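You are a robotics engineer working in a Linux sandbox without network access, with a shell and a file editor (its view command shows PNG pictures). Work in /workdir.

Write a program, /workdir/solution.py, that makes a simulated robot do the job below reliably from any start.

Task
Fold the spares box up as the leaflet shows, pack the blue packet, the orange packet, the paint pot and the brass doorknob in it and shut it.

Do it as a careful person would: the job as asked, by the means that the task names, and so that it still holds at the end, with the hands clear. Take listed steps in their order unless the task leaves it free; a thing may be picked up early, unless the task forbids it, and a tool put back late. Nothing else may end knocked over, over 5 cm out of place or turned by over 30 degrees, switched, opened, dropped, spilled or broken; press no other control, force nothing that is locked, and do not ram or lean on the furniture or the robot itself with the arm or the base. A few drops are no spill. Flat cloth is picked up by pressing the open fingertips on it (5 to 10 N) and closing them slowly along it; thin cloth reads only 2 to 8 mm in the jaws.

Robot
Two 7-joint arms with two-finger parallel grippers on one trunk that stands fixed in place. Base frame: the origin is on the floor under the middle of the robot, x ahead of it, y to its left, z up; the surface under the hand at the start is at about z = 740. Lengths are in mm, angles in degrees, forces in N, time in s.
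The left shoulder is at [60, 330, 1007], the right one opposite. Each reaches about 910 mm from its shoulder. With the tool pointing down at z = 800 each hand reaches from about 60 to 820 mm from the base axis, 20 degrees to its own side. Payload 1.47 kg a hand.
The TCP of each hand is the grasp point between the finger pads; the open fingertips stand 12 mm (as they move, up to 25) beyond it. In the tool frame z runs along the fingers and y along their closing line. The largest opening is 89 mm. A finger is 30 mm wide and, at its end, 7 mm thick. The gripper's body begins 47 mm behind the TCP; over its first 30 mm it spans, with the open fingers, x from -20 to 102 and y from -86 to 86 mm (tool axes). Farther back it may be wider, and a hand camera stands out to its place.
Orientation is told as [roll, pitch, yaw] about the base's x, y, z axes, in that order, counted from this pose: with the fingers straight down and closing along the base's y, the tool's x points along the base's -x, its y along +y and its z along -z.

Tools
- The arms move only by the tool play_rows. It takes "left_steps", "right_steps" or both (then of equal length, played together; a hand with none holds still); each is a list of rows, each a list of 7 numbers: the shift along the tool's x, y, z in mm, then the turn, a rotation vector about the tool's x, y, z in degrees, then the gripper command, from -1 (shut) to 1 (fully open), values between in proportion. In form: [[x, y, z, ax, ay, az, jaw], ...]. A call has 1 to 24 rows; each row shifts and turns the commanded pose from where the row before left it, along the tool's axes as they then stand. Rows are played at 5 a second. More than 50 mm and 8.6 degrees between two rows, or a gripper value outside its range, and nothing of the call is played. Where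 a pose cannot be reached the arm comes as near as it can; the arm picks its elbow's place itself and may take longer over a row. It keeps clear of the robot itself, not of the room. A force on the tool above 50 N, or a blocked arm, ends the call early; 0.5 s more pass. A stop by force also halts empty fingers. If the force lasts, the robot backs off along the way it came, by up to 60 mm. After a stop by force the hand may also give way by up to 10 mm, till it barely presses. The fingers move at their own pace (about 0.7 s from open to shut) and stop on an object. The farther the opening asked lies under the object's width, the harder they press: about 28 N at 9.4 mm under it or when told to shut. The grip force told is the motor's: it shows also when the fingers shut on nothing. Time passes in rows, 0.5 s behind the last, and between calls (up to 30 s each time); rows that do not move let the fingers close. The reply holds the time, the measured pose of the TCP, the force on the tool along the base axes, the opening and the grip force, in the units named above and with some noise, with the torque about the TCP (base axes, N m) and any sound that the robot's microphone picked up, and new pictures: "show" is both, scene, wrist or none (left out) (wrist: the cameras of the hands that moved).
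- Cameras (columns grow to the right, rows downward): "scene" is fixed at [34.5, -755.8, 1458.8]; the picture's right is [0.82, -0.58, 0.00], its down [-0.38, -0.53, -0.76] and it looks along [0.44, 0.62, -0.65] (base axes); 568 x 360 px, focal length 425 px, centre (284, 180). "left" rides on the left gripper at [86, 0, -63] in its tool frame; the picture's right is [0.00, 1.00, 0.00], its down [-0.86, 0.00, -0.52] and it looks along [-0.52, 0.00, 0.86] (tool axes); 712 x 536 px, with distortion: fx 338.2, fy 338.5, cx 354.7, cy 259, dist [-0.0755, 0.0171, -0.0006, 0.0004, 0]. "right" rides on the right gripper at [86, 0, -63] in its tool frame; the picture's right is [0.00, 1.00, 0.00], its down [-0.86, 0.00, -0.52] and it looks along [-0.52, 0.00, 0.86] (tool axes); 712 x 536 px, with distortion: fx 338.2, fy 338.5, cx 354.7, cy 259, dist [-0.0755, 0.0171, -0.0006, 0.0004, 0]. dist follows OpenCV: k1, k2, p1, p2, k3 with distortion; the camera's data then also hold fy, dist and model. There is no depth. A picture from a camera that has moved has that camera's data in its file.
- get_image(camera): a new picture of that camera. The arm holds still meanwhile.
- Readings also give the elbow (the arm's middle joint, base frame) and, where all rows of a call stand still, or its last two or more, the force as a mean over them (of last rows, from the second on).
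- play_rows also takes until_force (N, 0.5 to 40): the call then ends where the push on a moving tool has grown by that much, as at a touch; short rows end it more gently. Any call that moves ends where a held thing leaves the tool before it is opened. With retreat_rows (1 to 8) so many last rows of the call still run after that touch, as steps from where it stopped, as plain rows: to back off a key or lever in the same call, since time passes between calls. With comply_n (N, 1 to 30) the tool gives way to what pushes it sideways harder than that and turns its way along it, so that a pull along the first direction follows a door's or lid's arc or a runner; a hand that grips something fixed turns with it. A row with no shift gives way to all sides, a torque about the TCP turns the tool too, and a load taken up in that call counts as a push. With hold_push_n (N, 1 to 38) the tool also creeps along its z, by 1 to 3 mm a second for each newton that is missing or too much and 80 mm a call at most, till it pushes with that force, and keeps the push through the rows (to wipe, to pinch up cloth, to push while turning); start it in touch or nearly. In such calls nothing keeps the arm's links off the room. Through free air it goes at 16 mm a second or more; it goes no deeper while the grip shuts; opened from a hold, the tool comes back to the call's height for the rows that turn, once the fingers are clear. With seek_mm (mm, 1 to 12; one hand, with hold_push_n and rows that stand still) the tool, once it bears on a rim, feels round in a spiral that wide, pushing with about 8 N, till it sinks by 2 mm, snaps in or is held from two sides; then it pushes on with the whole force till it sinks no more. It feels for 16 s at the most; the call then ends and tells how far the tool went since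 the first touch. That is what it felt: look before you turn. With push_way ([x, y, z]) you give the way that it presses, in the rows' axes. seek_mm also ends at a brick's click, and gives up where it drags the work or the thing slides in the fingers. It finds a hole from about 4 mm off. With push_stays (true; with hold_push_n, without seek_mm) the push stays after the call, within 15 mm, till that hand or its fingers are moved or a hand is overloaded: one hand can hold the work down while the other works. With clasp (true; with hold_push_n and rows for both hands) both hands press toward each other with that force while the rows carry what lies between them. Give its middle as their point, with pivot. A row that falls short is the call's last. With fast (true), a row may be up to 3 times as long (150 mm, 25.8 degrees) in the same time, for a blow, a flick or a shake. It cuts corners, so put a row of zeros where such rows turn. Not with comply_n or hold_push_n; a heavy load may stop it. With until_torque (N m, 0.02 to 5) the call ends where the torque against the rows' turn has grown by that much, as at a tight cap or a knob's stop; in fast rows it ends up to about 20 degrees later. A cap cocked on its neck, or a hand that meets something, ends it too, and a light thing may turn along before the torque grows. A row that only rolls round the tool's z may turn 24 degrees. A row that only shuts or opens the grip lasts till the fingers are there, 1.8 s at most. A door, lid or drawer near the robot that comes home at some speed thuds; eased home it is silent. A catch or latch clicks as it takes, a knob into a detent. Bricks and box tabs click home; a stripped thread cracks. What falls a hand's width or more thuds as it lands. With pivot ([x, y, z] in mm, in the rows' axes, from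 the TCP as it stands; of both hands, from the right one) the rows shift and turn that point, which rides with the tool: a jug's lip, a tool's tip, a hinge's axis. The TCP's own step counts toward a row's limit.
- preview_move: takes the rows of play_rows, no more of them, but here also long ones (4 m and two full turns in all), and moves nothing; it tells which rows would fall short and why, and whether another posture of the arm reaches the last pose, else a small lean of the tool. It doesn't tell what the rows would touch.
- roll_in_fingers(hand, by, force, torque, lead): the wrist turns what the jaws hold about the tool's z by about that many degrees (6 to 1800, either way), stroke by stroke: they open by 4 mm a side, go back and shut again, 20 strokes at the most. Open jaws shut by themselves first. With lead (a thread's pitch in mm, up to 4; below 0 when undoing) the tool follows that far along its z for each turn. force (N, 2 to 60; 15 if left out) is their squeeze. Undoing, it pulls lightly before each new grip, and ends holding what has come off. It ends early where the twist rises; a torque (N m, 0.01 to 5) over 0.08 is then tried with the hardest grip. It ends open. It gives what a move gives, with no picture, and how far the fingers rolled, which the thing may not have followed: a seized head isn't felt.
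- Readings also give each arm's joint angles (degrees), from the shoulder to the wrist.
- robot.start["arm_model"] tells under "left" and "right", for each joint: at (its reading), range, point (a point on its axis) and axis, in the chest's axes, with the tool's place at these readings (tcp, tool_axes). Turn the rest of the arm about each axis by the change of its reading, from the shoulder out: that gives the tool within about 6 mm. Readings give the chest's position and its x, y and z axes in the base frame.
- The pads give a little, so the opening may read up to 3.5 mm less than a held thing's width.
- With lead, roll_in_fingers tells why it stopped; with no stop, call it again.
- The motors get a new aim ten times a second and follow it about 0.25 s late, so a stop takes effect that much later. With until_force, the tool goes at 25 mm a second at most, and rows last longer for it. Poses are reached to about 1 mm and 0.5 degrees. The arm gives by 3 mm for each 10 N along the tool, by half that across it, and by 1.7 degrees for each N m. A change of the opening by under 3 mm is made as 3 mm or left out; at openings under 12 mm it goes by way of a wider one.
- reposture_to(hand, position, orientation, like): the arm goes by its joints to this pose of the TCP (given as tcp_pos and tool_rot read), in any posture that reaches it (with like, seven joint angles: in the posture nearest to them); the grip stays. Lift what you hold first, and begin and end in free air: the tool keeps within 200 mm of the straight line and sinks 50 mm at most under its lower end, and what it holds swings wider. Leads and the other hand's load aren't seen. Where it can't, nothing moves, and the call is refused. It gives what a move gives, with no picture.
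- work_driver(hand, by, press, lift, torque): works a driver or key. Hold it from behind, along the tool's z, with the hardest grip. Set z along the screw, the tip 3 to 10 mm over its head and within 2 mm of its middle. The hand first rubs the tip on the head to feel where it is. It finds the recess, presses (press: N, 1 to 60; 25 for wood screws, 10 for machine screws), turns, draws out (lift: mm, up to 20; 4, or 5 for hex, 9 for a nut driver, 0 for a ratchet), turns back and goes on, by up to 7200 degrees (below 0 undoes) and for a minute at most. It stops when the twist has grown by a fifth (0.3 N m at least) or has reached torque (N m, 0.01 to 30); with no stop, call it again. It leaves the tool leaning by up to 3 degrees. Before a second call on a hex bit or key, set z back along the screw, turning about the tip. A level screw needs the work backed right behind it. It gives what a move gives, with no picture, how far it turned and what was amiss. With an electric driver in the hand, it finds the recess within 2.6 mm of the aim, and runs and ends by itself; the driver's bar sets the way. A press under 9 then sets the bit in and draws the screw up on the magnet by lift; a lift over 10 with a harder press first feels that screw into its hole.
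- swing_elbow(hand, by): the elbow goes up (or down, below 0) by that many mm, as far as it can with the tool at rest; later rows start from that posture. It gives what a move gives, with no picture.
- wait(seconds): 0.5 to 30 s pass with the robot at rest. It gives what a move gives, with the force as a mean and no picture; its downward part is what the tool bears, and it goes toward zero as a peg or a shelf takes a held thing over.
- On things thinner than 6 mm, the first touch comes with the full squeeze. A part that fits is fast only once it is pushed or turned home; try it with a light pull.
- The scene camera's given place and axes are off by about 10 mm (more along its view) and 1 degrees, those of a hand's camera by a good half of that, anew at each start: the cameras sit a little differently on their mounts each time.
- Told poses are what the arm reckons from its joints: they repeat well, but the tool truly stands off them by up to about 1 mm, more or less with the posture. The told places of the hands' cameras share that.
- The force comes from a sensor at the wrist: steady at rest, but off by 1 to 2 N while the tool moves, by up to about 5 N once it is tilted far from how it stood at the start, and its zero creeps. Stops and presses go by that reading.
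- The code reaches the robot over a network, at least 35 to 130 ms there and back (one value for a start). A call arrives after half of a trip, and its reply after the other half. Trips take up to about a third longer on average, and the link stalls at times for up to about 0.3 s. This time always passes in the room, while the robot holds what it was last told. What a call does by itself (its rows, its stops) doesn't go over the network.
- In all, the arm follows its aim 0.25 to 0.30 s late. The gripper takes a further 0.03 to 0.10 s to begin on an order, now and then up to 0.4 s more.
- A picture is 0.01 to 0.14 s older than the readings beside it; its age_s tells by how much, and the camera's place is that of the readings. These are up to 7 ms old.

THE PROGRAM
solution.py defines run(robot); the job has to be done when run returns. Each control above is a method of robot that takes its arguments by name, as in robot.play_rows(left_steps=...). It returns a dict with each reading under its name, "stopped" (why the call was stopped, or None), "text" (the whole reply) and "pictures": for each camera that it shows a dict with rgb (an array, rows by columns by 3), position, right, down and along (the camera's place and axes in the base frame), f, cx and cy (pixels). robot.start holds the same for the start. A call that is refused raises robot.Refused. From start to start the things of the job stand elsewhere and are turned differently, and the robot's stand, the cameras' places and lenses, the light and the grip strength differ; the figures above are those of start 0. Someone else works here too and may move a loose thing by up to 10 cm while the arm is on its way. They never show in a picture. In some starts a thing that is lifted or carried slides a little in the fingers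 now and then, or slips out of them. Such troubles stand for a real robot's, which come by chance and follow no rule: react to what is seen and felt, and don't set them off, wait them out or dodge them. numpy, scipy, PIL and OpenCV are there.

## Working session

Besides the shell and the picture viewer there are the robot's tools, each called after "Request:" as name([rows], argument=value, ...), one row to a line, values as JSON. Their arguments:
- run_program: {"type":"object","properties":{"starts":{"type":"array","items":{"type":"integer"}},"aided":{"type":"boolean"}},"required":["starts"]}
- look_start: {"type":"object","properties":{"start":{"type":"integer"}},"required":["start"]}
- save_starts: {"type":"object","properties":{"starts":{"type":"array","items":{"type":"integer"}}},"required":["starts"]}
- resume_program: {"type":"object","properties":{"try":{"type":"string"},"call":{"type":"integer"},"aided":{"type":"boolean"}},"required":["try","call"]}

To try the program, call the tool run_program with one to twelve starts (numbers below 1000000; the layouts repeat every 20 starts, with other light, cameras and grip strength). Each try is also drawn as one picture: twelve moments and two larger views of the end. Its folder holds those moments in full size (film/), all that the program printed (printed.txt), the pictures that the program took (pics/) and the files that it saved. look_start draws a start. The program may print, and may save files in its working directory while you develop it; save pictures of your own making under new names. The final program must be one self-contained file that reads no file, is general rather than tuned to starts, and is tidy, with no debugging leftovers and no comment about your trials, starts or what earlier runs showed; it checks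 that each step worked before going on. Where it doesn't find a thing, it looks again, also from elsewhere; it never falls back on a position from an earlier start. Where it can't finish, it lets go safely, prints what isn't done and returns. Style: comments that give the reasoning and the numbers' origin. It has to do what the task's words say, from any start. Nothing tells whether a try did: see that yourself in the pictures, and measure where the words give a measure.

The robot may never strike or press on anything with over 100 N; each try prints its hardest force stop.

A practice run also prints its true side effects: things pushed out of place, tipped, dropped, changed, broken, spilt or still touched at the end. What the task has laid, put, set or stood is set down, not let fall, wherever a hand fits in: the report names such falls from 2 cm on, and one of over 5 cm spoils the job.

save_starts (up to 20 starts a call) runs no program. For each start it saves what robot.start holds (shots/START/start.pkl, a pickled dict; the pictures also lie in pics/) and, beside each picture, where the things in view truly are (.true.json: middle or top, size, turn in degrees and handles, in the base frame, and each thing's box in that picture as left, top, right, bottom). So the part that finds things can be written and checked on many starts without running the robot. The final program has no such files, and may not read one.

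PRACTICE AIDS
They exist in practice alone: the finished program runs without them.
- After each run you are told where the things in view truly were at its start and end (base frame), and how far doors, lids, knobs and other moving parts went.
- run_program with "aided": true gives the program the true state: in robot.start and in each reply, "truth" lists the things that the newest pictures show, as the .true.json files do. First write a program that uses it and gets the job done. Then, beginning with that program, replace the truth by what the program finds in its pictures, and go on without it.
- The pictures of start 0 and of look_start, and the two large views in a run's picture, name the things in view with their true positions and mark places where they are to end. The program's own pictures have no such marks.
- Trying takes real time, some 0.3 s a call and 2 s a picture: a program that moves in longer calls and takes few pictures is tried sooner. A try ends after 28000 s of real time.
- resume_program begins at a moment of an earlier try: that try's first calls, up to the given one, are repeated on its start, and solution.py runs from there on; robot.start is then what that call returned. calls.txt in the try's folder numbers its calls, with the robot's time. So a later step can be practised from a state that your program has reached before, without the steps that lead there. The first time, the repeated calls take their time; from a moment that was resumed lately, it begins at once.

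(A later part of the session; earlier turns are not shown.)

Request:
run_program(starts=[4,24,18], aided=true)

```text
start 4: the program ran to its end; ended at 196 s after 104 calls; force stops 0; side effects: spares box is still touched; picture: runs/020_start4/film.png
truly, at the start (base frame, mm): spares box middle [361.0, 74.0, 741.0], turned 3.0 degrees; blue packet middle [402.0, -390.0, 751.0], turned 38.0 degrees; spares box inside top [361.0, 76.0, 743.0], turned 3.0 degrees; orange packet middle [581.0, -309.0, 752.0], turned 142.0 degrees; paint pot middle [476.0, -292.0, 758.0], turned -107.0 degrees; brass doorknob middle [450.0, -218.0, 755.0], turned 112.0 degrees; spares box right front ear middle [477.0, -38.0, 741.0], turned to -0.0 degrees (shut 90.0, open 0.0); spares box right side middle [472.0, 79.0, 741.0], turned to 0.0 degrees (shut 90.0, open 0.0); spares box front wall middle [366.0, -42.0, 741.0], turned to -0.0 degrees (shut 90.0, open 0.0); spares box wall top middle [368.0, -69.0, 741.0], turned to -0.0 degrees (shut 90.0, open 0.0); spares box inner wall middle [369.0, -96.0, 741.0], turned to 0.0 degrees (shut 90.0, open 0.0); spares box right back ear middle [466.0, 194.0, 741.0], turned to 0.0 degrees (shut 90.0, open 0.0); spares box left front ear middle [256.0, -48.0, 741.0], turned to -0.0 degrees (shut 90.0, open 0.0); spares box back wall middle [356.0, 190.0, 741.0], turned to -0.0 degrees (shut 90.0, open 0.0); spares box left side middle [251.0, 69.0, 741.0], turned to 0.0 degrees (shut 90.0, open 0.0); spares box left back ear middle [246.0, 184.0, 741.0], turned to 0.0 degrees (shut 90.0, open 0.0)
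truly, at the end (base frame, mm): spares box middle [364.0, 73.0, 741.0], turned 3.0 degrees; blue packet middle [402.0, -390.0, 751.0], turned 38.0 degrees; spares box inside top [364.0, 74.0, 743.0], turned 3.0 degrees; orange packet middle [581.0, -309.0, 752.0], turned 142.0 degrees; paint pot middle [476.0, -292.0, 758.0], turned -107.0 degrees; brass doorknob middle [450.0, -218.0, 755.0], turned 112.0 degrees; spares box back wall middle [359.0, 188.0, 741.0], turned to 0.0 degrees (shut 90.0, open 0.0); spares box inner wall middle [369.0, -30.0, 798.0], turned to 70.5 degrees (shut 90.0, open 0.0); spares box right back ear middle [421.0, 167.0, 767.0], turned to 82.4 degrees (shut 90.0, open 0.0); spares box wall top middle [370.0, -50.0, 782.0], turned to 26.0 degrees (shut 90.0, open 0.0); spares box front wall middle [370.0, -34.0, 760.0], turned to 51.2 degrees (shut 90.0, open 0.0); spares box right front ear middle [427.0, -15.0, 767.0], turned to 85.4 degrees (shut 90.0, open 0.0); spares box left back ear middle [265.0, 182.0, 765.0], turned to -13.7 degrees (shut 90.0, open 0.0); spares box right side middle [452.0, 77.0, 766.0], turned to 87.7 degrees (shut 90.0, open 0.0); spares box left side middle [277.0, 68.0, 766.0], turned to 87.7 degrees (shut 90.0, open 0.0); spares box lid middle [353.0, 299.0, 742.0], turned to -0.0 degrees (shut 90.0, open 0.0)
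truly, parts that move: spares box right front ear turns from 90 (shut) to 0 (open) degrees: -0 at the start, -58.8 to 140 on the way, 85.4 at the end; spares box right side turns from 90 (shut) to 0 (open) degrees: 0 at the start, 0 to 154.9 on the way, 87.7 at the end; spares box front wall turns from 90 (shut) to 0 (open) degrees: -0 at the start, -0 to 90.6 on the way, 51.2 at the end; spares box wall top turns from 90 (shut) to 0 (open) degrees: -0 at the start, -0 to 57.1 on the way, 26 at the end; spares box inner wall turns from 90 (shut) to 0 (open) degrees: 0 at the start, 0 to 122 on the way, 70.5 at the end; spares box right back ear turns from 90 (shut) to 0 (open) degrees: 0 at the start, -58.7 to 149.7 on the way, 82.4 at the end; spares box left front ear turns from 90 (shut) to 0 (open) degrees: -0 at the start, -74.5 to 140.6 on the way, 85.5 at the end; spares box back wall turns from 90 (shut) to 0 (open) degrees: -0 at the start, -0 to -0 on the way, 0 at the end
ol; the commanded pose is now the measured one']
  brace None [0. 0. 0.] bias [-0.1 -0.2 -0.8] net [-4.4  4.6 25.2] [ 1.7 55.8 10.1] None
frame [362.   73.2 740. ] 3.22
[116.8] ear top r tip [-73.9 -72.9  16.9] F [-0.1 -0.7 -0.8] w 29.2 | left front ear=140.6 box [363.0, 73.0, 741.0] 3.0 0
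[118.8] left front ear r tip [ -77.1 -127.7   84.6] F [-0.5 -0.1 -0.3] w 52.4 | left front ear=74.9 box [363.0, 73.0, 741.0] 3.0 0
[126.1] ear top r tip [ 73.3 -72.4  16.9] F [ 2.1 -1.4  0.3] w 30.0 | right front ear=140.0 box [363.0, 73.0, 741.0] 3.0 0
[128.1] right front ear r tip [  75.8 -127.5   84.3] F [-0.4  0.2 -0.1] w 52.0 | right front ear=74.1 box [363.0, 73.0, 741.0] 3.0 0
frame [363.   72.6 740. ] 3.07
  du 1.0 dz -0.1
  pre 3.5 [ 1.02e+02 -0.00e+00 -1.00e-01] [ 6.8 -0.9  1.6] [-1.2 -2.3 24.4] 0.0
  level [100.9  -0.2  -0.2] [ 6.8 -0.5  1.3] [-1.9 -2.5 24.9] 1.8
[152.0] rest inner wall=1.4 wall top=1.3 front wall=36.6 box [364.0, 73.0, 741.0] 3.0 0
[166] bent tip 43.7 25.9 F 2.1 2.9 w 2.9 8.9 9.7 106.7 74.8 74.0 81.3 79.7 [364.0, 72.0, 741.0]
[171] free tip 44.3 102.8 F 0.3 -0.5 w 43.9 30.3 1.1 55.9 74.8 74.0 81.3 79.7 [364.0, 73.0, 741.0]
[176] (66, 76) tip 9.6 56.2 F 2.3 -2.7 w 39.3 63.5 3.2 73.3 83.1 82.3 79.8 78.2 [364.0, 73.0, 741.0]
[178] (78, 64) tip -0.9 60.2 F 1.8 -2.0 w 41.2 76.3 1.9 62.0 86.4 86.0 79.8 78.2 [364.0, 73.0, 741.0]
[180] (86, 58) tip -7.3 60.1 F 2.9 -3.1 w 41.6 83.5 1.5 59.9 88.1 87.9 79.8 78.2 [364.0, 73.0, 741.0]
[181] (86, 78) tip -11.3 54.6 F 0.9 -1.0 w 40.0 85.6 3.2 72.5 88.6 88.5 79.8 78.2 [364.0, 73.0, 741.0]
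[182] (86, 98) tip -12.5 47.2 F 0.7 0.4 w 37.2 86.3 5.8 88.1 88.7 88.7 79.8 78.2 [364.0, 73.0, 741.0]
  !! ['stopped in row 3 (right hand): the held thing left the tool; the commanded pose is now the measured one']
[184] (86, 120) tip -13.2 43.2 F 0.4 1.3 w 32.4 89.2 7.5 97.8 89.4 89.4 80.3 80.5 [364.0, 73.0, 741.0]
[186] (87, 140) tip -12.7 40.7 F 0.5 17.4 w 28.3 90.6 10.0 106.6 90.7 90.7 81.6 81.7 [364.0, 73.0, 741.0]
[188] (88, 155) tip -10.6 38.1 F 2.3 22.6 w 25.2 89.7 14.0 114.0 89.6 89.6 83.1 83.1 [364.0, 73.0, 741.0]
[189] (89, 168) tip -9.6 36.3 F 2.9 26.8 w 23.1 89.9 18.3 117.2 89.8 89.8 84.2 84.2 [364.0, 73.0, 741.0]
[191] squeeze tip -7.0 30.6 F 3.0 23.8 w 18.9 89.6 34.1 118.8 89.6 89.6 86.0 86.0 [364.0, 73.0, 741.0]
[193] down tip -3.0 20.8 F 10.1 27.2 w 9.2 90.6 57.1 122.0 90.0 90.0 87.5 87.5 [364.0, 73.0, 741.0]
[196] free tip -4.3 87.9 F 0.2 -0.5 w 40.0 51.2 26.0 70.5 85.5 85.4 87.7 87.7 [364.0, 73.0, 741.0]

start 24: the program ran to its end; ended at 191 s after 104 calls; force stops 1, the hardest at 50 N; side effects: spares box is still touched; picture: runs/020_start24/film.png
truly, at the start (base frame, mm): spares box middle [361.0, 74.0, 741.0], turned 3.0 degrees; blue packet middle [402.0, -390.0, 751.0], turned 38.0 degrees; spares box inside top [361.0, 76.0, 743.0], turned 3.0 degrees; orange packet middle [581.0, -309.0, 752.0], turned 142.0 degrees; paint pot middle [476.0, -291.0, 758.0], turned -107.0 degrees; brass doorknob middle [450.0, -218.0, 755.0], turned 112.0 degrees; spares box right side middle [472.0, 79.0, 741.0], turned to 0.0 degrees (shut 90.0, open 0.0); spares box right back ear middle [466.0, 194.0, 741.0], turned to 0.0 degrees (shut 90.0, open 0.0); spares box right front ear middle [477.0, -38.0, 741.0],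 turned to -0.0 degrees (shut 90.0, open 0.0); spares box back wall middle [356.0, 190.0, 741.0], turned to -0.0 degrees (shut 90.0, open 0.0); spares box front wall middle [366.0, -42.0, 741.0], turned to -0.0 degrees (shut 90.0, open 0.0); spares box wall top middle [368.0, -69.0, 741.0], turned to -0.0 degrees (shut 90.0, open 0.0); spares box inner wall middle [369.0, -96.0, 741.0], turned to 0.0 degrees (shut 90.0, open 0.0); spares box left side middle [251.0, 69.0, 741.0], turned to 0.0 degrees (shut 90.0, open 0.0); spares box right lid wing middle [452.0, 308.0, 741.0], turned to 0.0 degrees (shut 90.0, open 0.0); spares box left back ear middle [246.0, 184.0, 741.0], turned to 0.0 degrees (shut 90.0, open 0.0)
truly, at the end (base frame, mm): spares box middle [382.0, 122.0, 741.0], turned 8.0 degrees; blue packet middle [402.0, -390.0, 751.0], turned 38.0 degrees; spares box inside top [382.0, 123.0, 743.0], turned 8.0 degrees; paint pot middle [476.0, -291.0, 758.0], turned -107.0 degrees; brass doorknob middle [450.0, -218.0, 755.0], turned 112.0 degrees; spares box left side middle [293.0, 109.0, 765.0], turned to 80.6 degrees (shut 90.0, open 0.0); spares box left back ear middle [306.0, 204.0, 769.0], turned to 80.9 degrees (shut 90.0, open 0.0); spares box back wall middle [366.0, 236.0, 741.0], turned to -0.0 degrees (shut 90.0, open 0.0); spares box right back ear middle [431.0, 222.0, 767.0], turned to 81.2 degrees (shut 90.0, open 0.0); spares box right side middle [470.0, 134.0, 766.0], turned to 86.0 degrees (shut 90.0, open 0.0); spares box front wall middle [399.0, 7.0, 742.0], turned to 0.8 degrees (shut 90.0, open 0.0); spares box wall top middle [403.0, -20.0, 742.0], turned to 0.0 degrees (shut 90.0, open 0.0); spares box inner wall middle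 [406.0, -47.0, 743.0], turned to 0.0 degrees (shut 90.0, open 0.0); spares box right front ear middle [497.0, 22.0, 765.0], turned to -22.9 degrees (shut 90.0, open 0.0); spares box left front ear middle [295.0, -5.0, 763.0], turned to -29.3 degrees (shut 90.0, open 0.0); spares box lid middle [351.0, 346.0, 741.0], turned to 0.0 degrees (shut 90.0, open 0.0)
truly, parts that move: spares box right side turns from 90 (shut) to 0 (open) degrees: 0 at the start, 0 to 153.1 on the way, 86 at the end; spares box right back ear turns from 90 (shut) to 0 (open) degrees: 0 at the start, -52.5 to 149.3 on the way, 81.2 at the end; spares box right front ear turns from 90 (shut) to 0 (open) degrees: -0 at the start, -52.5 to -0 on the way, -22.9 at the end; spares box back wall turns from 90 (shut) to 0 (open) degrees: -0 at the start, -0 to -0 on the way, -0 at the end; spares box front wall turns from 90 (shut) to 0 (open) degrees: -0 at the start, -0 to 0.8 on the way, 0.8 at the end; spares box wall top turns from 90 (shut) to 0 (open) degrees: -0 at the start, -0 to -0 on the way, 0 at the end; spares box inner wall turns from 90 (shut) to 0 (open) degrees: 0 at the start, 0 to 0 on the way, 0 at the end; spares box left side turns from 90 (shut) to 0 (open) degrees: 0 at the start, 0 to 157.5 on the way, 80.6 at the end
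st at 50 N']
  !! ['stops so far: 1, the hardest at 50 N']
  !! ['stops so far: 1, the hardest at 50 N']
  !! ['stops so far: 1, the hardest at 50 N']
  !! ['stops so far: 1, the hardest at 50 N']
  !! ['stops so far: 1, the hardest at 50 N']
[166] bent tip 42.3 25.1 F 0.3 0.0 w 0.0 0.8 0.0 0.0 -29.2 -22.9 80.6 86.0 [382.0, 122.0, 741.0]
  !! ['stops so far: 1, the hardest at 50 N']
  !! ['stops so far: 1, the hardest at 50 N']
  !! ['stops so far: 1, the hardest at 50 N']
[170] free tip 43.8 102.8 F 0.0 0.0 w 43.7 0.8 0.0 0.0 -29.2 -22.9 80.6 86.0 [382.0, 122.0, 741.0]
  !! ['stops so far: 1, the hardest at 50 N']
  !! ['stops so far: 1, the hardest at 50 N']
  !! ['stops so far: 1, the hardest at 50 N']
[176] (66, 76) tip 7.7 55.8 F -0.2 -0.4 w 39.8 0.8 0.0 0.0 -29.3 -22.9 80.6 86.0 [382.0, 122.0, 741.0]
  !! ['stops so far: 1, the hardest at 50 N']
[177] (78, 64) tip -2.2 59.0 F -0.2 -0.1 w 39.8 0.8 0.0 0.0 -29.3 -22.9 80.6 86.0 [382.0, 122.0, 741.0]
  !! ['stops so far: 1, the hardest at 50 N']
[178] (86, 58) tip -9.5 59.5 F -0.2 0.0 w 42.9 0.8 0.0 0.0 -29.3 -22.9 80.6 86.0 [382.0, 122.0, 741.0]
  !! ['stops so far: 1, the hardest at 50 N']
[179] (86, 78) tip -12.3 54.4 F -0.0 0.0 w 39.8 0.8 0.0 0.0 -29.3 -22.9 80.6 86.0 [382.0, 122.0, 741.0]
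  !! ['stops so far: 1, the hardest at 50 N']
[181] (86, 98) tip -13.0 46.0 F -0.2 0.1 w 36.7 0.8 0.0 0.0 -29.3 -22.9 80.6 86.0 [382.0, 122.0, 741.0]
  !! ['stops so far: 1, the hardest at 50 N']
[182] (86, 120) tip -11.7 38.2 F -0.1 0.0 w 32.8 0.8 0.0 0.0 -29.3 -22.9 80.6 86.0 [382.0, 122.0, 741.0]
  !! ['stops so far: 1, the hardest at 50 N']
[183] (87, 140) tip -9.8 31.1 F -0.1 -0.1 w 25.0 0.8 0.0 0.0 -29.3 -22.9 80.6 86.0 [382.0, 122.0, 741.0]
  !! ['stops so far: 1, the hardest at 50 N']
[184] (88, 155) tip -7.7 27.2 F -0.2 0.1 w 19.5 0.8 0.0 0.0 -29.3 -22.9 80.6 86.0 [382.0, 122.0, 741.0]
  !! ['stops so far: 1, the hardest at 50 N']
[186] (89, 168) tip -6.1 23.7 F -0.3 -0.2 w 14.8 0.8 0.0 0.0 -29.3 -22.9 80.6 86.0 [382.0, 122.0, 741.0]
  !! ['stops so far: 1, the hardest at 50 N']
[187] squeeze tip -4.2 19.6 F -0.2 0.1 w 0.0 0.8 0.0 0.0 -29.3 -22.9 80.6 86.0 [382.0, 122.0, 741.0]
  !! ['stops so far: 1, the hardest at 50 N']
[188] down tip -4.0 9.6 F 0.0 0.0 w 0.0 0.8 0.0 0.0 -29.3 -22.9 80.6 86.0 [382.0, 122.0, 741.0]
  !! ['stops so far: 1, the hardest at 50 N']
  !! ['stops so far: 1, the hardest at 50 N']
[191] free tip -3.9 90.5 F 0.1 -0.1 w 40.2 0.8 0.0 0.0 -29.3 -22.9 80.6 86.0 [382.0, 122.0, 741.0]

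start 18: the program ran to its end; ended at 222 s after 114 calls; force stops 1, the hardest at 50 N; side effects: spares box is still touched; picture: runs/020_start18/film.png
truly, at the start (base frame, mm): spares box middle [349.0, 135.0, 741.0], turned 0.0 degrees; blue packet middle [279.0, -123.0, 751.0], turned -144.0 degrees; spares box inside top [349.0, 136.0, 743.0], turned 0.0 degrees; orange packet middle [334.0, -225.0, 752.0], turned 112.0 degrees; paint pot middle [584.0, -5.0, 758.0], turned 165.0 degrees; brass doorknob middle [359.0, -305.0, 755.0], turned 105.0 degrees; spares box front wall middle [348.0, 19.0, 741.0], turned to -0.0 degrees (shut 90.0, open 0.0); spares box wall top middle [348.0, -9.0, 741.0], turned to -0.0 degrees (shut 90.0, open 0.0); spares box right front ear middle [458.0, 16.0, 741.0], turned to -0.0 degrees (shut 90.0, open 0.0); spares box inner wall middle [347.0, -36.0, 741.0], turned to 0.0 degrees (shut 90.0, open 0.0); spares box right side middle [460.0, 134.0, 741.0], turned to 0.0 degrees (shut 90.0, open 0.0); spares box left front ear middle [237.0, 18.0, 741.0], turned to -0.0 degrees (shut 90.0, open 0.0); spares box left side middle [238.0, 136.0, 741.0], turned to 0.0 degrees (shut 90.0, open 0.0); spares box back wall middle [350.0, 250.0, 741.0], turned to -0.0 degrees (shut 90.0, open 0.0); spares box right back ear middle [460.0, 249.0, 741.0], turned to 0.0 degrees (shut 90.0, open 0.0); spares box left back ear middle [239.0, 251.0, 741.0], turned to 0.0 degrees (shut 90.0, open 0.0)
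truly, at the end (base frame, mm): spares box middle [344.0, 120.0, 741.0], turned -8.0 degrees; blue packet middle [279.0, -123.0, 751.0], turned -144.0 degrees; spares box inside top [344.0, 122.0, 743.0], turned -8.0 degrees; orange packet middle [334.0, -225.0, 752.0], turned 112.0 degrees; paint pot middle [584.0, -5.0, 758.0], turned 165.0 degrees; brass doorknob middle [359.0, -305.0, 755.0], turned 105.0 degrees; spares box back wall middle [359.0, 235.0, 741.0], turned to 0.0 degrees (shut 90.0, open 0.0); spares box right back ear middle [443.0, 223.0, 766.0], turned to 4.1 degrees (shut 90.0, open 0.0); spares box left back ear middle [266.0, 246.0, 765.0], turned to -13.6 degrees (shut 90.0, open 0.0); spares box left side middle [257.0, 132.0, 766.0], turned to 87.8 degrees (shut 90.0, open 0.0); spares box right side middle [430.0, 109.0, 766.0], turned to 88.0 degrees (shut 90.0, open 0.0); spares box lid middle [373.0, 344.0, 741.0], turned to -0.0 degrees (shut 90.0, open 0.0); spares box left lid wing middle [274.0, 361.0, 742.0], turned to 0.0 degrees (shut 90.0, open 0.0); spares box left front ear middle [272.0, 32.0, 767.0], turned to 73.4 degrees (shut 90.0, open 0.0); spares box right lid wing middle [474.0, 334.0, 742.0], turned to 0.0 degrees (shut 90.0, open 0.0); spares box front wall middle [328.0, 5.0, 742.0], turned to 0.0 degrees (shut 90.0, open 0.0)
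truly, parts that move: spares box front wall turns from 90 (shut) to 0 (open) degrees: -0 at the start, -0 to 0.1 on the way, 0 at the end; spares box wall top turns from 90 (shut) to 0 (open) degrees: -0 at the start, -0 to -0 on the way, -0 at the end; spares box right front ear turns from 90 (shut) to 0 (open) degrees: -0 at the start, -57.6 to -0 on the way, -19.2 at the end; spares box inner wall turns from 90 (shut) to 0 (open) degrees: 0 at the start, 0 to 0 on the way, -0 at the end; spares box right side turns from 90 (shut) to 0 (open) degrees: 0 at the start, 0 to 154.6 on the way, 88 at the end; spares box left front ear turns from 90 (shut) to 0 (open) degrees: -0 at the start, -69.8 to 139.4 on the way, 73.4 at the end; spares box left side turns from 90 (shut) to 0 (open) degrees: 0 at the start, 0 to 158.1 on the way, 87.8 at the end; spares box back wall turns from 90 (shut) to 0 (open) degrees: -0 at the start, -0 to -0 on the way, 0 at the end
: 1, the hardest at 50 N']
[212] (86, 98) tip 274.2 160.2 F 0.2 -0.7 w 39.2 0.0 None None 73.4 None 87.8 88.0 [344.0, 120.0, 741.0]
  !! ['right hand out of reach, approached as far as the arm can: row 1 (row 1: joint 1, 2, 7 at its end (1 is at the shoulder); short by 36.0 mm and 4.0 degrees)', 'stops so far: 1, the hardest at 50 N']
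[214] (86, 120) tip 273.6 159.9 F 0.5 -0.8 w 32.0 0.0 None None 73.4 None 87.8 88.0 [344.0, 120.0, 741.0]
  !! ['right hand out of reach, approached as far as the arm can: row 1 (row 1: joint 1, 2, 7 at its end (1 is at the shoulder); short by 37.0 mm and 3.0 degrees)', 'stops so far: 1, the hardest at 50 N']
[215] (87, 140) tip 273.3 159.6 F 0.5 -0.7 w 25.2 0.0 None None 73.4 None 87.8 88.0 [344.0, 120.0, 741.0]
  !! ['right hand out of reach, approached as far as the arm can: row 1 (row 1: joint 1, 2, 7 at its end (1 is at the shoulder); short by 37.0 mm and 3.0 degrees)', 'stops so far: 1, the hardest at 50 N']
[216] (88, 155) tip 272.2 159.5 F 0.5 -0.8 w 19.3 0.0 None None 73.4 None 87.8 88.0 [344.0, 120.0, 741.0]
  !! ['right hand out of reach, approached as far as the arm can: row 1 (row 1: joint 1, 2, 7 at its end (1 is at the shoulder); short by 37.0 mm and 3.0 degrees)', 'stops so far: 1, the hardest at 50 N']
[218] (89, 168) tip 271.1 158.6 F 0.3 -0.9 w 14.0 0.0 None None 73.4 None 87.8 88.0 [344.0, 120.0, 741.0]
  !! ['right hand out of reach, approached as far as the arm can: row 1 (row 1: joint 1, 2, 7 at its end (1 is at the shoulder); short by 37.0 mm and 3.0 degrees)', 'stops so far: 1, the hardest at 50 N']
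[219] squeeze tip 271.1 159.2 F 0.3 -0.9 w 0.0 0.0 None None 73.4 None 87.8 88.0 [344.0, 120.0, 741.0]
  !! ['right hand out of reach, approached as far as the arm can: row 1 (row 1: joint 1, 2, 7 at its end (1 is at the shoulder); short by 37.0 mm and 3.0 degrees)', 'stops so far: 1, the hardest at 50 N']
[220] down tip 270.2 159.0 F 0.6 -0.7 w 0.0 0.0 None None 73.4 None 87.8 88.0 [344.0, 120.0, 741.0]
  !! ['right hand out of reach, approached as far as the arm can: row 1 (row 1: joint 1, 2, 7 at its end (1 is at the shoulder); short by 36.0 mm and 3.0 degrees)', 'stops so far: 1, the hardest at 50 N']
  !! ['right hand out of reach, approached as far as the arm can: row 1 (row 1: joint 1, 2, 7 at its end (1 is at the shoulder); short by 38.0 mm and 3.0 degrees)', 'stops so far: 1, the hardest at 50 N']
[222] free tip 268.1 158.9 F 0.4 -1.1 w 40.0 0.0 None None 73.4 None 87.8 88.0 [344.0, 120.0, 741.0]
```

```bash
cd /workdir; for d in runs/02[0-2]*; do echo $d; grep -v 'brace\|^frame' $d/printed.txt | sed 's/ box \[.*//' | cut -c1-170; done
```

```text
runs/020_start18
  du 0.4 dz 0.2
  pre 4.5 [49.  -0.1  1.2] [5.8 0.9 0.4] [-1.   1.9 24.4] 1.0
  level [46.8 -0.3  0.2] [ 6.1 -0.  -1.3] [-1.7  1.1 24.6] 6.1
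  top [-33.9  -1.8  18.5] [ 1.6  1.  10.4] [-1.9  0.8 24.5] 154.6
[36.1]  right back ear=-57.5 right front ear=-57.6
  !! ['stopped in row 3 (left hand): the held thing left the tool; the commanded pose is now the measured one']
  rest [25.1  0.2 74.3] [-0.4 -0.  -0.3] [-1.5  1.1 24.2] 87.9
[39.2]  right front ear=-25.9 right back ear=-25.9
  du 0.3 dz 0.3
  pre 3.5 [48.6 -0.6  0.5] [ 9.  -0.1  2.8] [-1.  -1.1 24.4] -0.0
  level [46.6 -0.7  0.3] [ 8.5 -0.9  3.4] [-0.7 -0.4 24.7] 5.0
  top [-38.    1.7  17. ] [ 2.4 -0.8  9.1] [-1.5 -0.2 24.4] 158.1
[73.9]  left back ear=-69.7 left front ear=-69.8 right front ear=-25.9 right back ear=-25.9
  !! ['stopped in row 3 (left hand): the held thing left the tool; the commanded pose is now the measured one']
  rest [25.8  0.2 75.4] [-0.2  0.1  0. ] [-0.7  0.2 25.1] 91.2
[77.0]  right front ear=-25.9 left front ear=-37.3 left back ear=-37.3 right back ear=-25.9
  !! ['left hand out of reach, approached as far as the arm can: row 1 (row 1: joint 2, 4 at its end (1 is at the shoulder); short by 9.0 mm and 0.0 degrees)']
  !! ['stops so far: 1, the hardest at 50 N', 'stopped in row 4 (left hand): the force on the tool passed its limit at 50 N (the readings are from after the stop); the co
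  !! ['stops so far: 1, the hardest at 50 N']
[85.6] ear top l tip [-76.8  67.4  17.2] F [-1.8  0.9  1.6] w 23.9 | left back ear=-28.9
  !! ['stops so far: 1, the hardest at 50 N']
[87.4] left back ear l tip [-77.3 127.1  84.8] F [-0.2 -0.1  0. ] w 52.0 | left back ear=-13.4
  !! ['stops so far: 1, the hardest at 50 N']
  !! ['stops so far: 1, the hardest at 50 N']
  !! ['stops so far: 1, the hardest at 50 N']
  !! ['stops so far: 1, the hardest at 50 N']
[95.8] ear top l tip [76.2 67.  17. ] F [1.5 0.2 0.3] w 23.9 | right back ear=6.8
  !! ['stops so far: 1, the hardest at 50 N']
[97.8] right back ear l tip [ 76.3 125.5  84.7] F [ 0.  -0.2 -0.3] w 52.0 | right back ear=4.1
  !! ['stops so far: 1, the hardest at 50 N']
  !! ['stops so far: 1, the hardest at 50 N']
  !! ['stops so far: 1, the hardest at 50 N']
  !! ['stops so far: 1, the hardest at 50 N']
  !! ['stops so far: 1, the hardest at 50 N']
  !! ['stops so far: 1, the hardest at 50 N']
  !! ['stops so far: 1, the hardest at 50 N']
  !! ['stops so far: 1, the hardest at 50 N']
[113.5] ear top r tip [-73.5 -72.7  15.9] F [-1.9 -2.4 -1. ] w 30.1 | left front ear=139.4
  !! ['stops so far: 1, the hardest at 50 N']
[115.3] left front ear r tip [ -77.1 -126.6   84.5] F [ 0.2 -0.1 -0.5] w 52.0 | left front ear=73.5
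  !! ['right hand out of reach, approached as far as the arm can: row 5 (row 5: joint 7 at its end (1 is at the shoulder); short by 39.0 mm and 0.0 degrees)', 'stops so f
  !! ['right hand out of reach, approached as far as the arm can: row 1 (row 1: joint 7 at its end (1 is at the shoulder); short by 10.0 mm and 1.0 degrees)', 'stops so f
  !! ['stops so far: 1, the hardest at 50 N']
  !! ['stops so far: 1, the hardest at 50 N']
[120.5] ear top r tip [ 73.4 -72.1  16.6] F [ 0.4 -0.5 -0.6] w 29.2 | right front ear=-25.8
  !! ['stops so far: 1, the hardest at 50 N']
[122.4] right front ear r tip [  76.4 -127.7   85.4] F [ 0.3 -0.2  0.1] w 52.0 | right front ear=-19.2
  !! ['stops so far: 1, the hardest at 50 N']
  !! ['right hand out of reach, approached as far as the arm can: row 1 (row 1: joint 7 at its end (1 is at the shoulder); short by 0.0 mm and 9.0 degrees)', 'stops so fa
  !! ['right hand out of reach, approached as far as the arm can: row 1 (row 1: joint 2, 7 at its end (1 is at the shoulder); short by 1.0 mm and 7.0 degrees)', 'stops so
  !! ['right hand out of reach, approached as far as the arm can: row 1 (row 1: joint 2, 7 at its end (1 is at the shoulder); short by 4.0 mm and 7.0 degrees)', 'stops so
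  !! ['stops so far: 1, the hardest at 50 N']
  !! ['stops so far: 1, the hardest at 50 N']
  !! ['stops so far: 1, the hardest at 50 N']
  !! ['stops so far: 1, the hardest at 50 N']
  !! ['right hand out of reach, approached as far as the arm can: row 1 (row 1: joint 2, 7 at its end (1 is at the shoulder); short by 6.0 mm and 8.0 degrees)', 'stops so
  !! ['stops so far: 1, the hardest at 50 N']
  !! ['stops so far: 1, the hardest at 50 N']
  !! ['stops so far: 1, the hardest at 50 N']
  !! ['stops so far: 1, the hardest at 50 N']
  du 112.3 dz 112.0
  !! ['stops so far: 1, the hardest at 50 N']
  !! ['stops so far: 1, the hardest at 50 N']
  !! ['stops so far: 1, the hardest at 50 N']
  !! ['stops so far: 1, the hardest at 50 N']
  !! ['stops so far: 1, the hardest at 50 N']
  pre 6.5 [ 288.  -135.8  165.9] [ 0.7 -0.8 -0.7] [-0.6 -1.  24.1] 0.0
  !! ['stops so far: 1, the hardest at 50 N']
  !! ['stops so far: 1, the hardest at 50 N']
  !! ['stops so far: 1, the hardest at 50 N']
  level [ 287.8 -134.4  165.6] [ 0.4 -0.9 -0.9] [ 0.  -0.9 24.3] 0.0
  !! ["right hand out of reach, approached as far as the arm can: row 1 (row 1: the arm would meet the robot's body; short by 11.0 mm and 5.0 degrees)", 'stops so far: 1,
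  !! ['right hand out of reach, approached as far as the arm can: row 1 (row 1: joint 1, 7 at its end (1 is at the shoulder); short by 13.0 mm and 6.0 degrees)', 'stops s
[195.9] rest 
  !! ['right hand out of reach, approached as far as the arm can: row 1 (row 1: joint 1, 2, 7 at its end (1 is at the shoulder); short by 17.0 mm and 7.0 degrees)', 'stop
  !! ['right hand out of reach, approached as far as the arm can: row 1 (row 1: joint 1, 2, 7 at its end (1 is at the shoulder); short by 34.0 mm and 4.0 degrees)', 'stop
  !! ['right hand out of reach, approached as far as the arm can: row 1 (row 1: joint 1, 2, 7 at its end (1 is at the shoulder); short by 24.0 mm and 7.0 degrees)', 'stop
  !! ['right hand out of reach, approached as far as the arm can: row 1 (row 1: joint 1, 2, 7 at its end (1 is at the shoulder); short by 31.0 mm and 7.0 degrees)', 'stop
  !! ['right hand out of reach, approached as far as the arm can: row 1 (row 1: joint 1, 2, 7 at its end (1 is at the shoulder); short by 31.0 mm and 6.0 degrees)', 'stop
  !! ['right hand out of reach, approached as far as the arm can: row 1 (row 1: joint 1, 2, 7 at its end (1 is at the shoulder); short by 21.0 mm and 2.0 degrees)', 'stop
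[202] bent tip 281.1 161.9 F 0.4 -0.7 w 0.0 0.0 None None 73.4 None 87.8 88.0 [344.0, 120.0, 741.0]
  !! ['right hand out of reach, approached as far as the arm can: row 1 (row 1: joint 1, 2, 7 at its end (1 is at the shoulder); short by 37.0 mm and 2.0 degrees)', 'stop
  !! ['right hand out of reach, approached as far as the arm can: row 1 (row 1: joint 1, 2, 7 at its end (1 is at the shoulder); short by 36.0 mm and 3.0 degrees)', 'stop
  !! ['right hand out of reach, approached as far as the arm can: row 1 (row 1: joint 1, 2, 7 at its end (1 is at the shoulder); short by 39.0 mm and 3.0 degrees)', 'stop
[205] free tip 277.8 161.7 F 0.4 -0.7 w 43.9 0.0 None None 73.4 None 87.8 88.0 [344.0, 120.0, 741.0]
  !! ['right hand out of reach, approached as far as the arm can: row 1 (row 1: joint 1, 2, 7 at its end (1 is at the shoulder); short by 38.0 mm and 6.0 degrees)', 'stop
  !! ['right hand out of reach, approached as far as the arm can: row 1 (row 1: joint 1, 2, 7 at its end (1 is at the shoulder); short by 7.0 mm and 2.0 degrees)', 'stops
  !! ['right hand out of reach, approached as far as the arm can: row 1 (row 1: joint 1, 2, 7 at its end (1 is at the shoulder); short by 30.0 mm and 7.0 degrees)', 'stop
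[208] (66, 76) tip 276.7 161.5 F 0.7 -0.9 w 39.2 0.0 None None 73.4 None 87.8 88.0 [344.0, 120.0, 741.0]
  !! ['right hand out of reach, approached as far as the arm can: row 1 (row 1: joint 1, 2, 7 at its end (1 is at the shoulder); short by 34.0 mm and 8.0 degrees)', 'stop
[209] (78, 64) tip 276.0 161.3 F 0.7 -1.0 w 41.9 0.0 None None 73.4 None 87.8 88.0 [344.0, 120.0, 741.0]
  !! ['right hand out of reach, approached as far as the arm can: row 1 (row 1: joint 1, 2, 7 at its end (1 is at the shoulder); short by 35.0 mm and 7.0 degrees)', 'stop
[210] (86, 58) tip 275.6 161.4 F 0.5 -0.7 w 41.9 0.0 None None 73.4 None 87.8 88.0 [344.0, 120.0, 741.0]
  !! ['right hand out of reach, approached as far as the arm can: row 1 (row 1: joint 1, 2, 7 at its end (1 is at the shoulder); short by 35.0 mm and 6.0 degrees)', 'stop
[211] (86, 78) tip 274.2 160.2 F 0.3 -0.6 w 39.2 0.0 None None 73.4 None 87.8 88.0 [344.0, 120.0, 741.0]
  !! ['right hand out of reach, approached as far as the arm can: row 1 (row 1: joint 1, 2, 7 at its end (1 is at the shoulder); short by 36.0 mm and 5.0 degrees)', 'stop
[212] (86, 98) tip 274.2 160.2 F 0.2 -0.7 w 39.2 0.0 None None 73.4 None 87.8 88.0 [344.0, 120.0, 741.0]
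  !! ['right hand out of reach, approached as far as the arm can: row 1 (row 1: joint 1, 2, 7 at its end (1 is at the shoulder); short by 36.0 mm and 4.0 degrees)', 'stop
[214] (86, 120) tip 273.6 159.9 F 0.5 -0.8 w 32.0 0.0 None None 73.4 None 87.8 88.0 [344.0, 120.0, 741.0]
  !! ['right hand out of reach, approached as far as the arm can: row 1 (row 1: joint 1, 2, 7 at its end (1 is at the shoulder); short by 37.0 mm and 3.0 degrees)', 'stop
[215] (87, 140) tip 273.3 159.6 F 0.5 -0.7 w 25.2 0.0 None None 73.4 None 87.8 88.0 [344.0, 120.0, 741.0]
  !! ['right hand out of reach, approached as far as the arm can: row 1 (row 1: joint 1, 2, 7 at its end (1 is at the shoulder); short by 37.0 mm and 3.0 degrees)', 'stop
[216] (88, 155) tip 272.2 159.5 F 0.5 -0.8 w 19.3 0.0 None None 73.4 None 87.8 88.0 [344.0, 120.0, 741.0]
  !! ['right hand out of reach, approached as far as the arm can: row 1 (row 1: joint 1, 2, 7 at its end (1 is at the shoulder); short by 37.0 mm and 3.0 degrees)', 'stop
[218] (89, 168) tip 271.1 158.6 F 0.3 -0.9 w 14.0 0.0 None None 73.4 None 87.8 88.0 [344.0, 120.0, 741.0]
  !! ['right hand out of reach, approached as far as the arm can: row 1 (row 1: joint 1, 2, 7 at its end (1 is at the shoulder); short by 37.0 mm and 3.0 degrees)', 'stop
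[219] squeeze tip 271.1 159.2 F 0.3 -0.9 w 0.0 0.0 None None 73.4 None 87.8 88.0 [344.0, 120.0, 741.0]
  !! ['right hand out of reach, approached as far as the arm can: row 1 (row 1: joint 1, 2, 7 at its end (1 is at the shoulder); short by 37.0 mm and 3.0 degrees)', 'stop
[220] down tip 270.2 159.0 F 0.6 -0.7 w 0.0 0.0 None None 73.4 None 87.8 88.0 [344.0, 120.0, 741.0]
  !! ['right hand out of reach, approached as far as the arm can: row 1 (row 1: joint 1, 2, 7 at its end (1 is at the shoulder); short by 36.0 mm and 3.0 degrees)', 'stop
  !! ['right hand out of reach, approached as far as the arm can: row 1 (row 1: joint 1, 2, 7 at its end (1 is at the shoulder); short by 38.0 mm and 3.0 degrees)', 'stop
[222] free tip 268.1 158.9 F 0.4 -1.1 w 40.0 0.0 None None 73.4 None 87.8 88.0 [344.0, 120.0, 741.0]
runs/020_start24
  du 0.1 dz 0.3
  pre 3.5 [49.5  0.3  0.8] [ 6.5  0.2 -0.3] [-4.  -0.  23.9] 0.4
  level [47.5  0.1  0.2] [ 4.5  0.8 -0.1] [-3.7  0.3 23.4] 5.6
  top [-32.8  -1.6  18.6] [ 4.   1.1 10. ] [-4.  -0.  23.9] 153.1
[34.1]  right back ear=-52.5 right front ear=-52.5
  !! ['stopped in row 4 (left hand): the held thing left the tool; the commanded pose is now the measured one']
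  rest [24.6 -0.1 75.5] [-0.1 -0.2 -0.2] [-3.7 -0.1 24.3] 87.3
[37.4]  right front ear=-22.9 right back ear=-22.9
  du 0.8 dz -1.6
  pre 3.5 [49.3  0.2 -1.8] [ 9.  -0.6  4.1] [ 1.4 -0.8 24.1] -0.0
  level [47.4 -1.1 -1.7] [ 3.8 -0.3 -1.4] [ 1.2  0.3 24.5] 3.8
  top [-38.2   2.5  16.7] [2.4 0.2 7.8] [ 0.8  0.3 24.4] 157.5
[71.6]  left back ear=-68.0 left front ear=-68.0 right front ear=-22.9 right back ear=-22.9
  rest [26.6 -1.1 73.9] [ 0.3 -0.1 -0.2] [ 0.9 -0.  24. ] 91.0
[73.6]  left front ear=-36.6 left back ear=-36.6 right front ear=-22.9 right back ear=-22.9
[85.5] ear top l tip [-76.   68.5  17.9] F [0.4 0.1 0.2] w 24.2 | left back ear=148.5
[88.1] left back ear l tip [-77.  128.1  84.9] F [ 0.2 -0.  -0.2] w 51.9 | left back ear=81.3
[97.6] ear top l tip [76.7 69.8 18.9] F [-0.1 -0.2  0.1] w 23.8 | right back ear=149.1
[99.6] right back ear l tip [ 76.8 129.6  86.5] F [ 0.2 -0.   0. ] w 51.5 | right back ear=81.5
  !! ['stopped in row 3 (right hand): the held thing left the tool; the commanded pose is now the measured one']
  !! ['stops so far: 1, the hardest at 50 N', 'stopped in row 4 (right hand): the force on the tool passed its limit at 50 N (the readings are from after the stop); the c
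  !! ['stops so far: 1, the hardest at 50 N']
  !! ['stops so far: 1, the hardest at 50 N']
[113.8] ear top r tip [-73.1 -71.3  17.3] F [-1.4 -1.4  3.7] w 33.1 | left front ear=-46.1
  !! ['stops so far: 1, the hardest at 50 N']
[115.8] left front ear r tip [ -76.6 -126.8   84.3] F [-0.4  0.1  0.1] w 53.8 | left front ear=-25.0
  !! ['stops so far: 1, the hardest at 50 N']
  !! ['stops so far: 1, the hardest at 50 N']
  !! ['stops so far: 1, the hardest at 50 N']
  !! ['stops so far: 1, the hardest at 50 N']
[123.8] ear top r tip [ 72.5 -71.8  15.6] F [-0.1 -0.1  0. ] w 29.6 | right front ear=-22.9
  !! ['stops so far: 1, the hardest at 50 N']
[125.7] right front ear r tip [  76.2 -127.4   83.7] F [ 0.2 -0.2  0. ] w 51.5 | right front ear=-22.9
  !! ['stops so far: 1, the hardest at 50 N']
  !! ['stops so far: 1, the hardest at 50 N']
  !! ['stops so far: 1, the hardest at 50 N']
  !! ['stops so far: 1, the hardest at 50 N']
  !! ['stops so far: 1, the hardest at 50 N']
  !! ['stops so far: 1, the hardest at 50 N']
  du -7.0 dz 0.2
  !! ['stops so far: 1, the hardest at 50 N']
  !! ['stops so far: 1, the hardest at 50 N']
  pre 6.2 [88.6 -0.2  0.2] [1.  0.3 0. ] [ 0.  -0.6  1.1] 0.0
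  !! ['stops so far: 1, the hardest at 50 N']
  !! ['stops so far: 1, the hardest at 50 N']
  !! ['stops so far: 1, the hardest at 50 N']
  level [86.5  0.6  0.4] [ 0.1 -0.   0.1] [ 0.3 -0.6  1.3] 0.4
  !! ['stops so far: 1, the hardest at 50 N']
  !! ['stops so far: 1, the hardest at 50 N']
[151.0] rest front wall=0.8
  !! ['stops so far: 1, the hardest at 50 N']
  !! ['stops so far: 1, the hardest at 50 N']
  !! ['stops so far: 1, the hardest at 50 N']
  !! ['stops so far: 1, the hardest at 50 N']
  !! ['stops so far: 1, the hardest at 50 N']
  !! ['stops so far: 1, the hardest at 50 N']
[166] bent tip 42.3 25.1 F 0.3 0.0 w 0.0 0.8 0.0 0.0 -29.2 -22.9 80.6 86.0 [382.0, 122.0, 741.0]
  !! ['stops so far: 1, the hardest at 50 N']
  !! ['stops so far: 1, the hardest at 50 N']
  !! ['stops so far: 1, the hardest at 50 N']
[170] free tip 43.8 102.8 F 0.0 0.0 w 43.7 0.8 0.0 0.0 -29.2 -22.9 80.6 86.0 [382.0, 122.0, 741.0]
  !! ['stops so far: 1, the hardest at 50 N']
  !! ['stops so far: 1, the hardest at 50 N']
  !! ['stops so far: 1, the hardest at 50 N']
[176] (66, 76) tip 7.7 55.8 F -0.2 -0.4 w 39.8 0.8 0.0 0.0 -29.3 -22.9 80.6 86.0 [382.0, 122.0, 741.0]
  !! ['stops so far: 1, the hardest at 50 N']
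[177] (78, 64) tip -2.2 59.0 F -0.2 -0.1 w 39.8 0.8 0.0 0.0 -29.3 -22.9 80.6 86.0 [382.0, 122.0, 741.0]
  !! ['stops so far: 1, the hardest at 50 N']
[178] (86, 58) tip -9.5 59.5 F -0.2 0.0 w 42.9 0.8 0.0 0.0 -29.3 -22.9 80.6 86.0 [382.0, 122.0, 741.0]
  !! ['stops so far: 1, the hardest at 50 N']
[179] (86, 78) tip -12.3 54.4 F -0.0 0.0 w 39.8 0.8 0.0 0.0 -29.3 -22.9 80.6 86.0 [382.0, 122.0, 741.0]
  !! ['stops so far: 1, the hardest at 50 N']
[181] (86, 98) tip -13.0 46.0 F -0.2 0.1 w 36.7 0.8 0.0 0.0 -29.3 -22.9 80.6 86.0 [382.0, 122.0, 741.0]
  !! ['stops so far: 1, the hardest at 50 N']
[182] (86, 120) tip -11.7 38.2 F -0.1 0.0 w 32.8 0.8 0.0 0.0 -29.3 -22.9 80.6 86.0 [382.0, 122.0, 741.0]
  !! ['stops so far: 1, the hardest at 50 N']
[183] (87, 140) tip -9.8 31.1 F -0.1 -0.1 w 25.0 0.8 0.0 0.0 -29.3 -22.9 80.6 86.0 [382.0, 122.0, 741.0]
  !! ['stops so far: 1, the hardest at 50 N']
[184] (88, 155) tip -7.7 27.2 F -0.2 0.1 w 19.5 0.8 0.0 0.0 -29.3 -22.9 80.6 86.0 [382.0, 122.0, 741.0]
  !! ['stops so far: 1, the hardest at 50 N']
[186] (89, 168) tip -6.1 23.7 F -0.3 -0.2 w 14.8 0.8 0.0 0.0 -29.3 -22.9 80.6 86.0 [382.0, 122.0, 741.0]
  !! ['stops so far: 1, the hardest at 50 N']
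[187] squeeze tip -4.2 19.6 F -0.2 0.1 w 0.0 0.8 0.0 0.0 -29.3 -22.9 80.6 86.0 [382.0, 122.0, 741.0]
  !! ['stops so far: 1, the hardest at 50 N']
[188] down tip -4.0 9.6 F 0.0 0.0 w 0.0 0.8 0.0 0.0 -29.3 -22.9 80.6 86.0 [382.0, 122.0, 741.0]
  !! ['stops so far: 1, the hardest at 50 N']
  !! ['stops so far: 1, the hardest at 50 N']
[191] free tip -3.9 90.5 F 0.1 -0.1 w 40.2 0.8 0.0 0.0 -29.3 -22.9 80.6 86.0 [382.0, 122.0, 741.0]
runs/020_start4
  du 0.8 dz 0.3
  pre 3.5 [50.5  0.5  1.4] [ 6.7  0.4 -0.4] [-5.   0.  24.3] 0.8
  level [48.1  0.1  0.4] [ 5.2 -0.2 -1. ] [-5.3  0.3 24.5] 5.3
  top [-33.2  -1.3  18.3] [1.9 2.7 9.8] [-5.1  0.2 24.5] 154.9
[35.1]  right back ear=-58.7 right front ear=-58.8
  !! ['stopped in row 4 (left hand): the held thing left the tool; the commanded pose is now the measured one']
  rest [25.8  0.5 75. ] [-0.2  0.1  0.1] [-4.5  0.5 24. ] 88.1
[38.2]  right front ear=-26.6 right back ear=-26.6
  du -0.3 dz -1.6
  pre 3.5 [48.9  0.7 -2.7] [ 8.9 -0.4  3.7] [ 1.3  1.1 25.1] -0.0
  level [47.1 -1.2 -3.3] [ 4.9 -0.2 -1.8] [ 1.1  0.5 24.6] 4.7
  top [-35.8   0.8  15.2] [ 7.2 -1.1 11.9] [ 0.5  0.5 24.4] 159.6
[71.1]  left back ear=-74.4 left front ear=-74.5 right front ear=-26.6 right back ear=-26.6
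  !! ['stopped in row 3 (left hand): the held thing left the tool; the commanded pose is now the measured one']
  rest [24.6  0.3 73.8] [-0.1 -0.1 -0.2] [ 0.8  0.6 25. ] 91.5
[74.5]  left back ear=-39.9 right front ear=-26.6 left front ear=-39.9 right back ear=-26.6
[86.9] ear top l tip [-77.6  68.2  16.9] F [-3.4  2.2  1.4] w 32.8 | left back ear=-15.0
[89.5] left back ear l tip [-76.  127.   85.2] F [ 0.2 -0.2 -0.2] w 52.0 | left back ear=-13.6
[99.4] ear top l tip [76.3 68.7 17.8] F [-0.3  0.2 -0.1] w 24.4 | right back ear=149.7
[101.3] right back ear l tip [ 76.7 128.9  85.4] F [ 0.3  0.3 -0.1] w 52.4 | right back ear=83.8
  !! ['stopped in row 3 (right hand): the held thing left the tool; the commanded pose is now the measured one']
[116.8] ear top r tip [-73.9 -72.9  16.9] F [-0.1 -0.7 -0.8] w 29.2 | left front ear=140.6
[118.8] left front ear r tip [ -77.1 -127.7   84.6] F [-0.5 -0.1 -0.3] w 52.4 | left front ear=74.9
[126.1] ear top r tip [ 73.3 -72.4  16.9] F [ 2.1 -1.4  0.3] w 30.0 | right front ear=140.0
[128.1] right front ear r tip [  75.8 -127.5   84.3] F [-0.4  0.2 -0.1] w 52.0 | right front ear=74.1
  du 1.0 dz -0.1
  pre 3.5 [ 1.02e+02 -0.00e+00 -1.00e-01] [ 6.8 -0.9  1.6] [-1.2 -2.3 24.4] 0.0
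  level [100.9  -0.2  -0.2] [ 6.8 -0.5  1.3] [-1.9 -2.5 24.9] 1.8
[152.0] rest inner wall=1.4 wall top=1.3 front wall=36.6
[166] bent tip 43.7 25.9 F 2.1 2.9 w 2.9 8.9 9.7 106.7 74.8 74.0 81.3 79.7 [364.0, 72.0, 741.0]
[171] free tip 44.3 102.8 F 0.3 -0.5 w 43.9 30.3 1.1 55.9 74.8 74.0 81.3 79.7 [364.0, 73.0, 741.0]
[176] (66, 76) tip 9.6 56.2 F 2.3 -2.7 w 39.3 63.5 3.2 73.3 83.1 82.3 79.8 78.2 [364.0, 73.0, 741.0]
[178] (78, 64) tip -0.9 60.2 F 1.8 -2.0 w 41.2 76.3 1.9 62.0 86.4 86.0 79.8 78.2 [364.0, 73.0, 741.0]
[180] (86, 58) tip -7.3 60.1 F 2.9 -3.1 w 41.6 83.5 1.5 59.9 88.1 87.9 79.8 78.2 [364.0, 73.0, 741.0]
[181] (86, 78) tip -11.3 54.6 F 0.9 -1.0 w 40.0 85.6 3.2 72.5 88.6 88.5 79.8 78.2 [364.0, 73.0, 741.0]
[182] (86, 98) tip -12.5 47.2 F 0.7 0.4 w 37.2 86.3 5.8 88.1 88.7 88.7 79.8 78.2 [364.0, 73.0, 741.0]
  !! ['stopped in row 3 (right hand): the held thing left the tool; the commanded pose is now the measured one']
[184] (86, 120) tip -13.2 43.2 F 0.4 1.3 w 32.4 89.2 7.5 97.8 89.4 89.4 80.3 80.5 [364.0, 73.0, 741.0]
[186] (87, 140) tip -12.7 40.7 F 0.5 17.4 w 28.3 90.6 10.0 106.6 90.7 90.7 81.6 81.7 [364.0, 73.0, 741.0]
[188] (88, 155) tip -10.6 38.1 F 2.3 22.6 w 25.2 89.7 14.0 114.0 89.6 89.6 83.1 83.1 [364.0, 73.0, 741.0]
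[189] (89, 168) tip -9.6 36.3 F 2.9 26.8 w 23.1 89.9 18.3 117.2 89.8 89.8 84.2 84.2 [364.0, 73.0, 741.0]
[191] squeeze tip -7.0 30.6 F 3.0 23.8 w 18.9 89.6 34.1 118.8 89.6 89.6 86.0 86.0 [364.0, 73.0, 741.0]
[193] down tip -3.0 20.8 F 10.1 27.2 w 9.2 90.6 57.1 122.0 90.0 90.0 87.5 87.5 [364.0, 73.0, 741.0]
[196] free tip -4.3 87.9 F 0.2 -0.5 w 40.0 51.2 26.0 70.5 85.5 85.4 87.7 87.7 [364.0, 73.0, 741.0]
```

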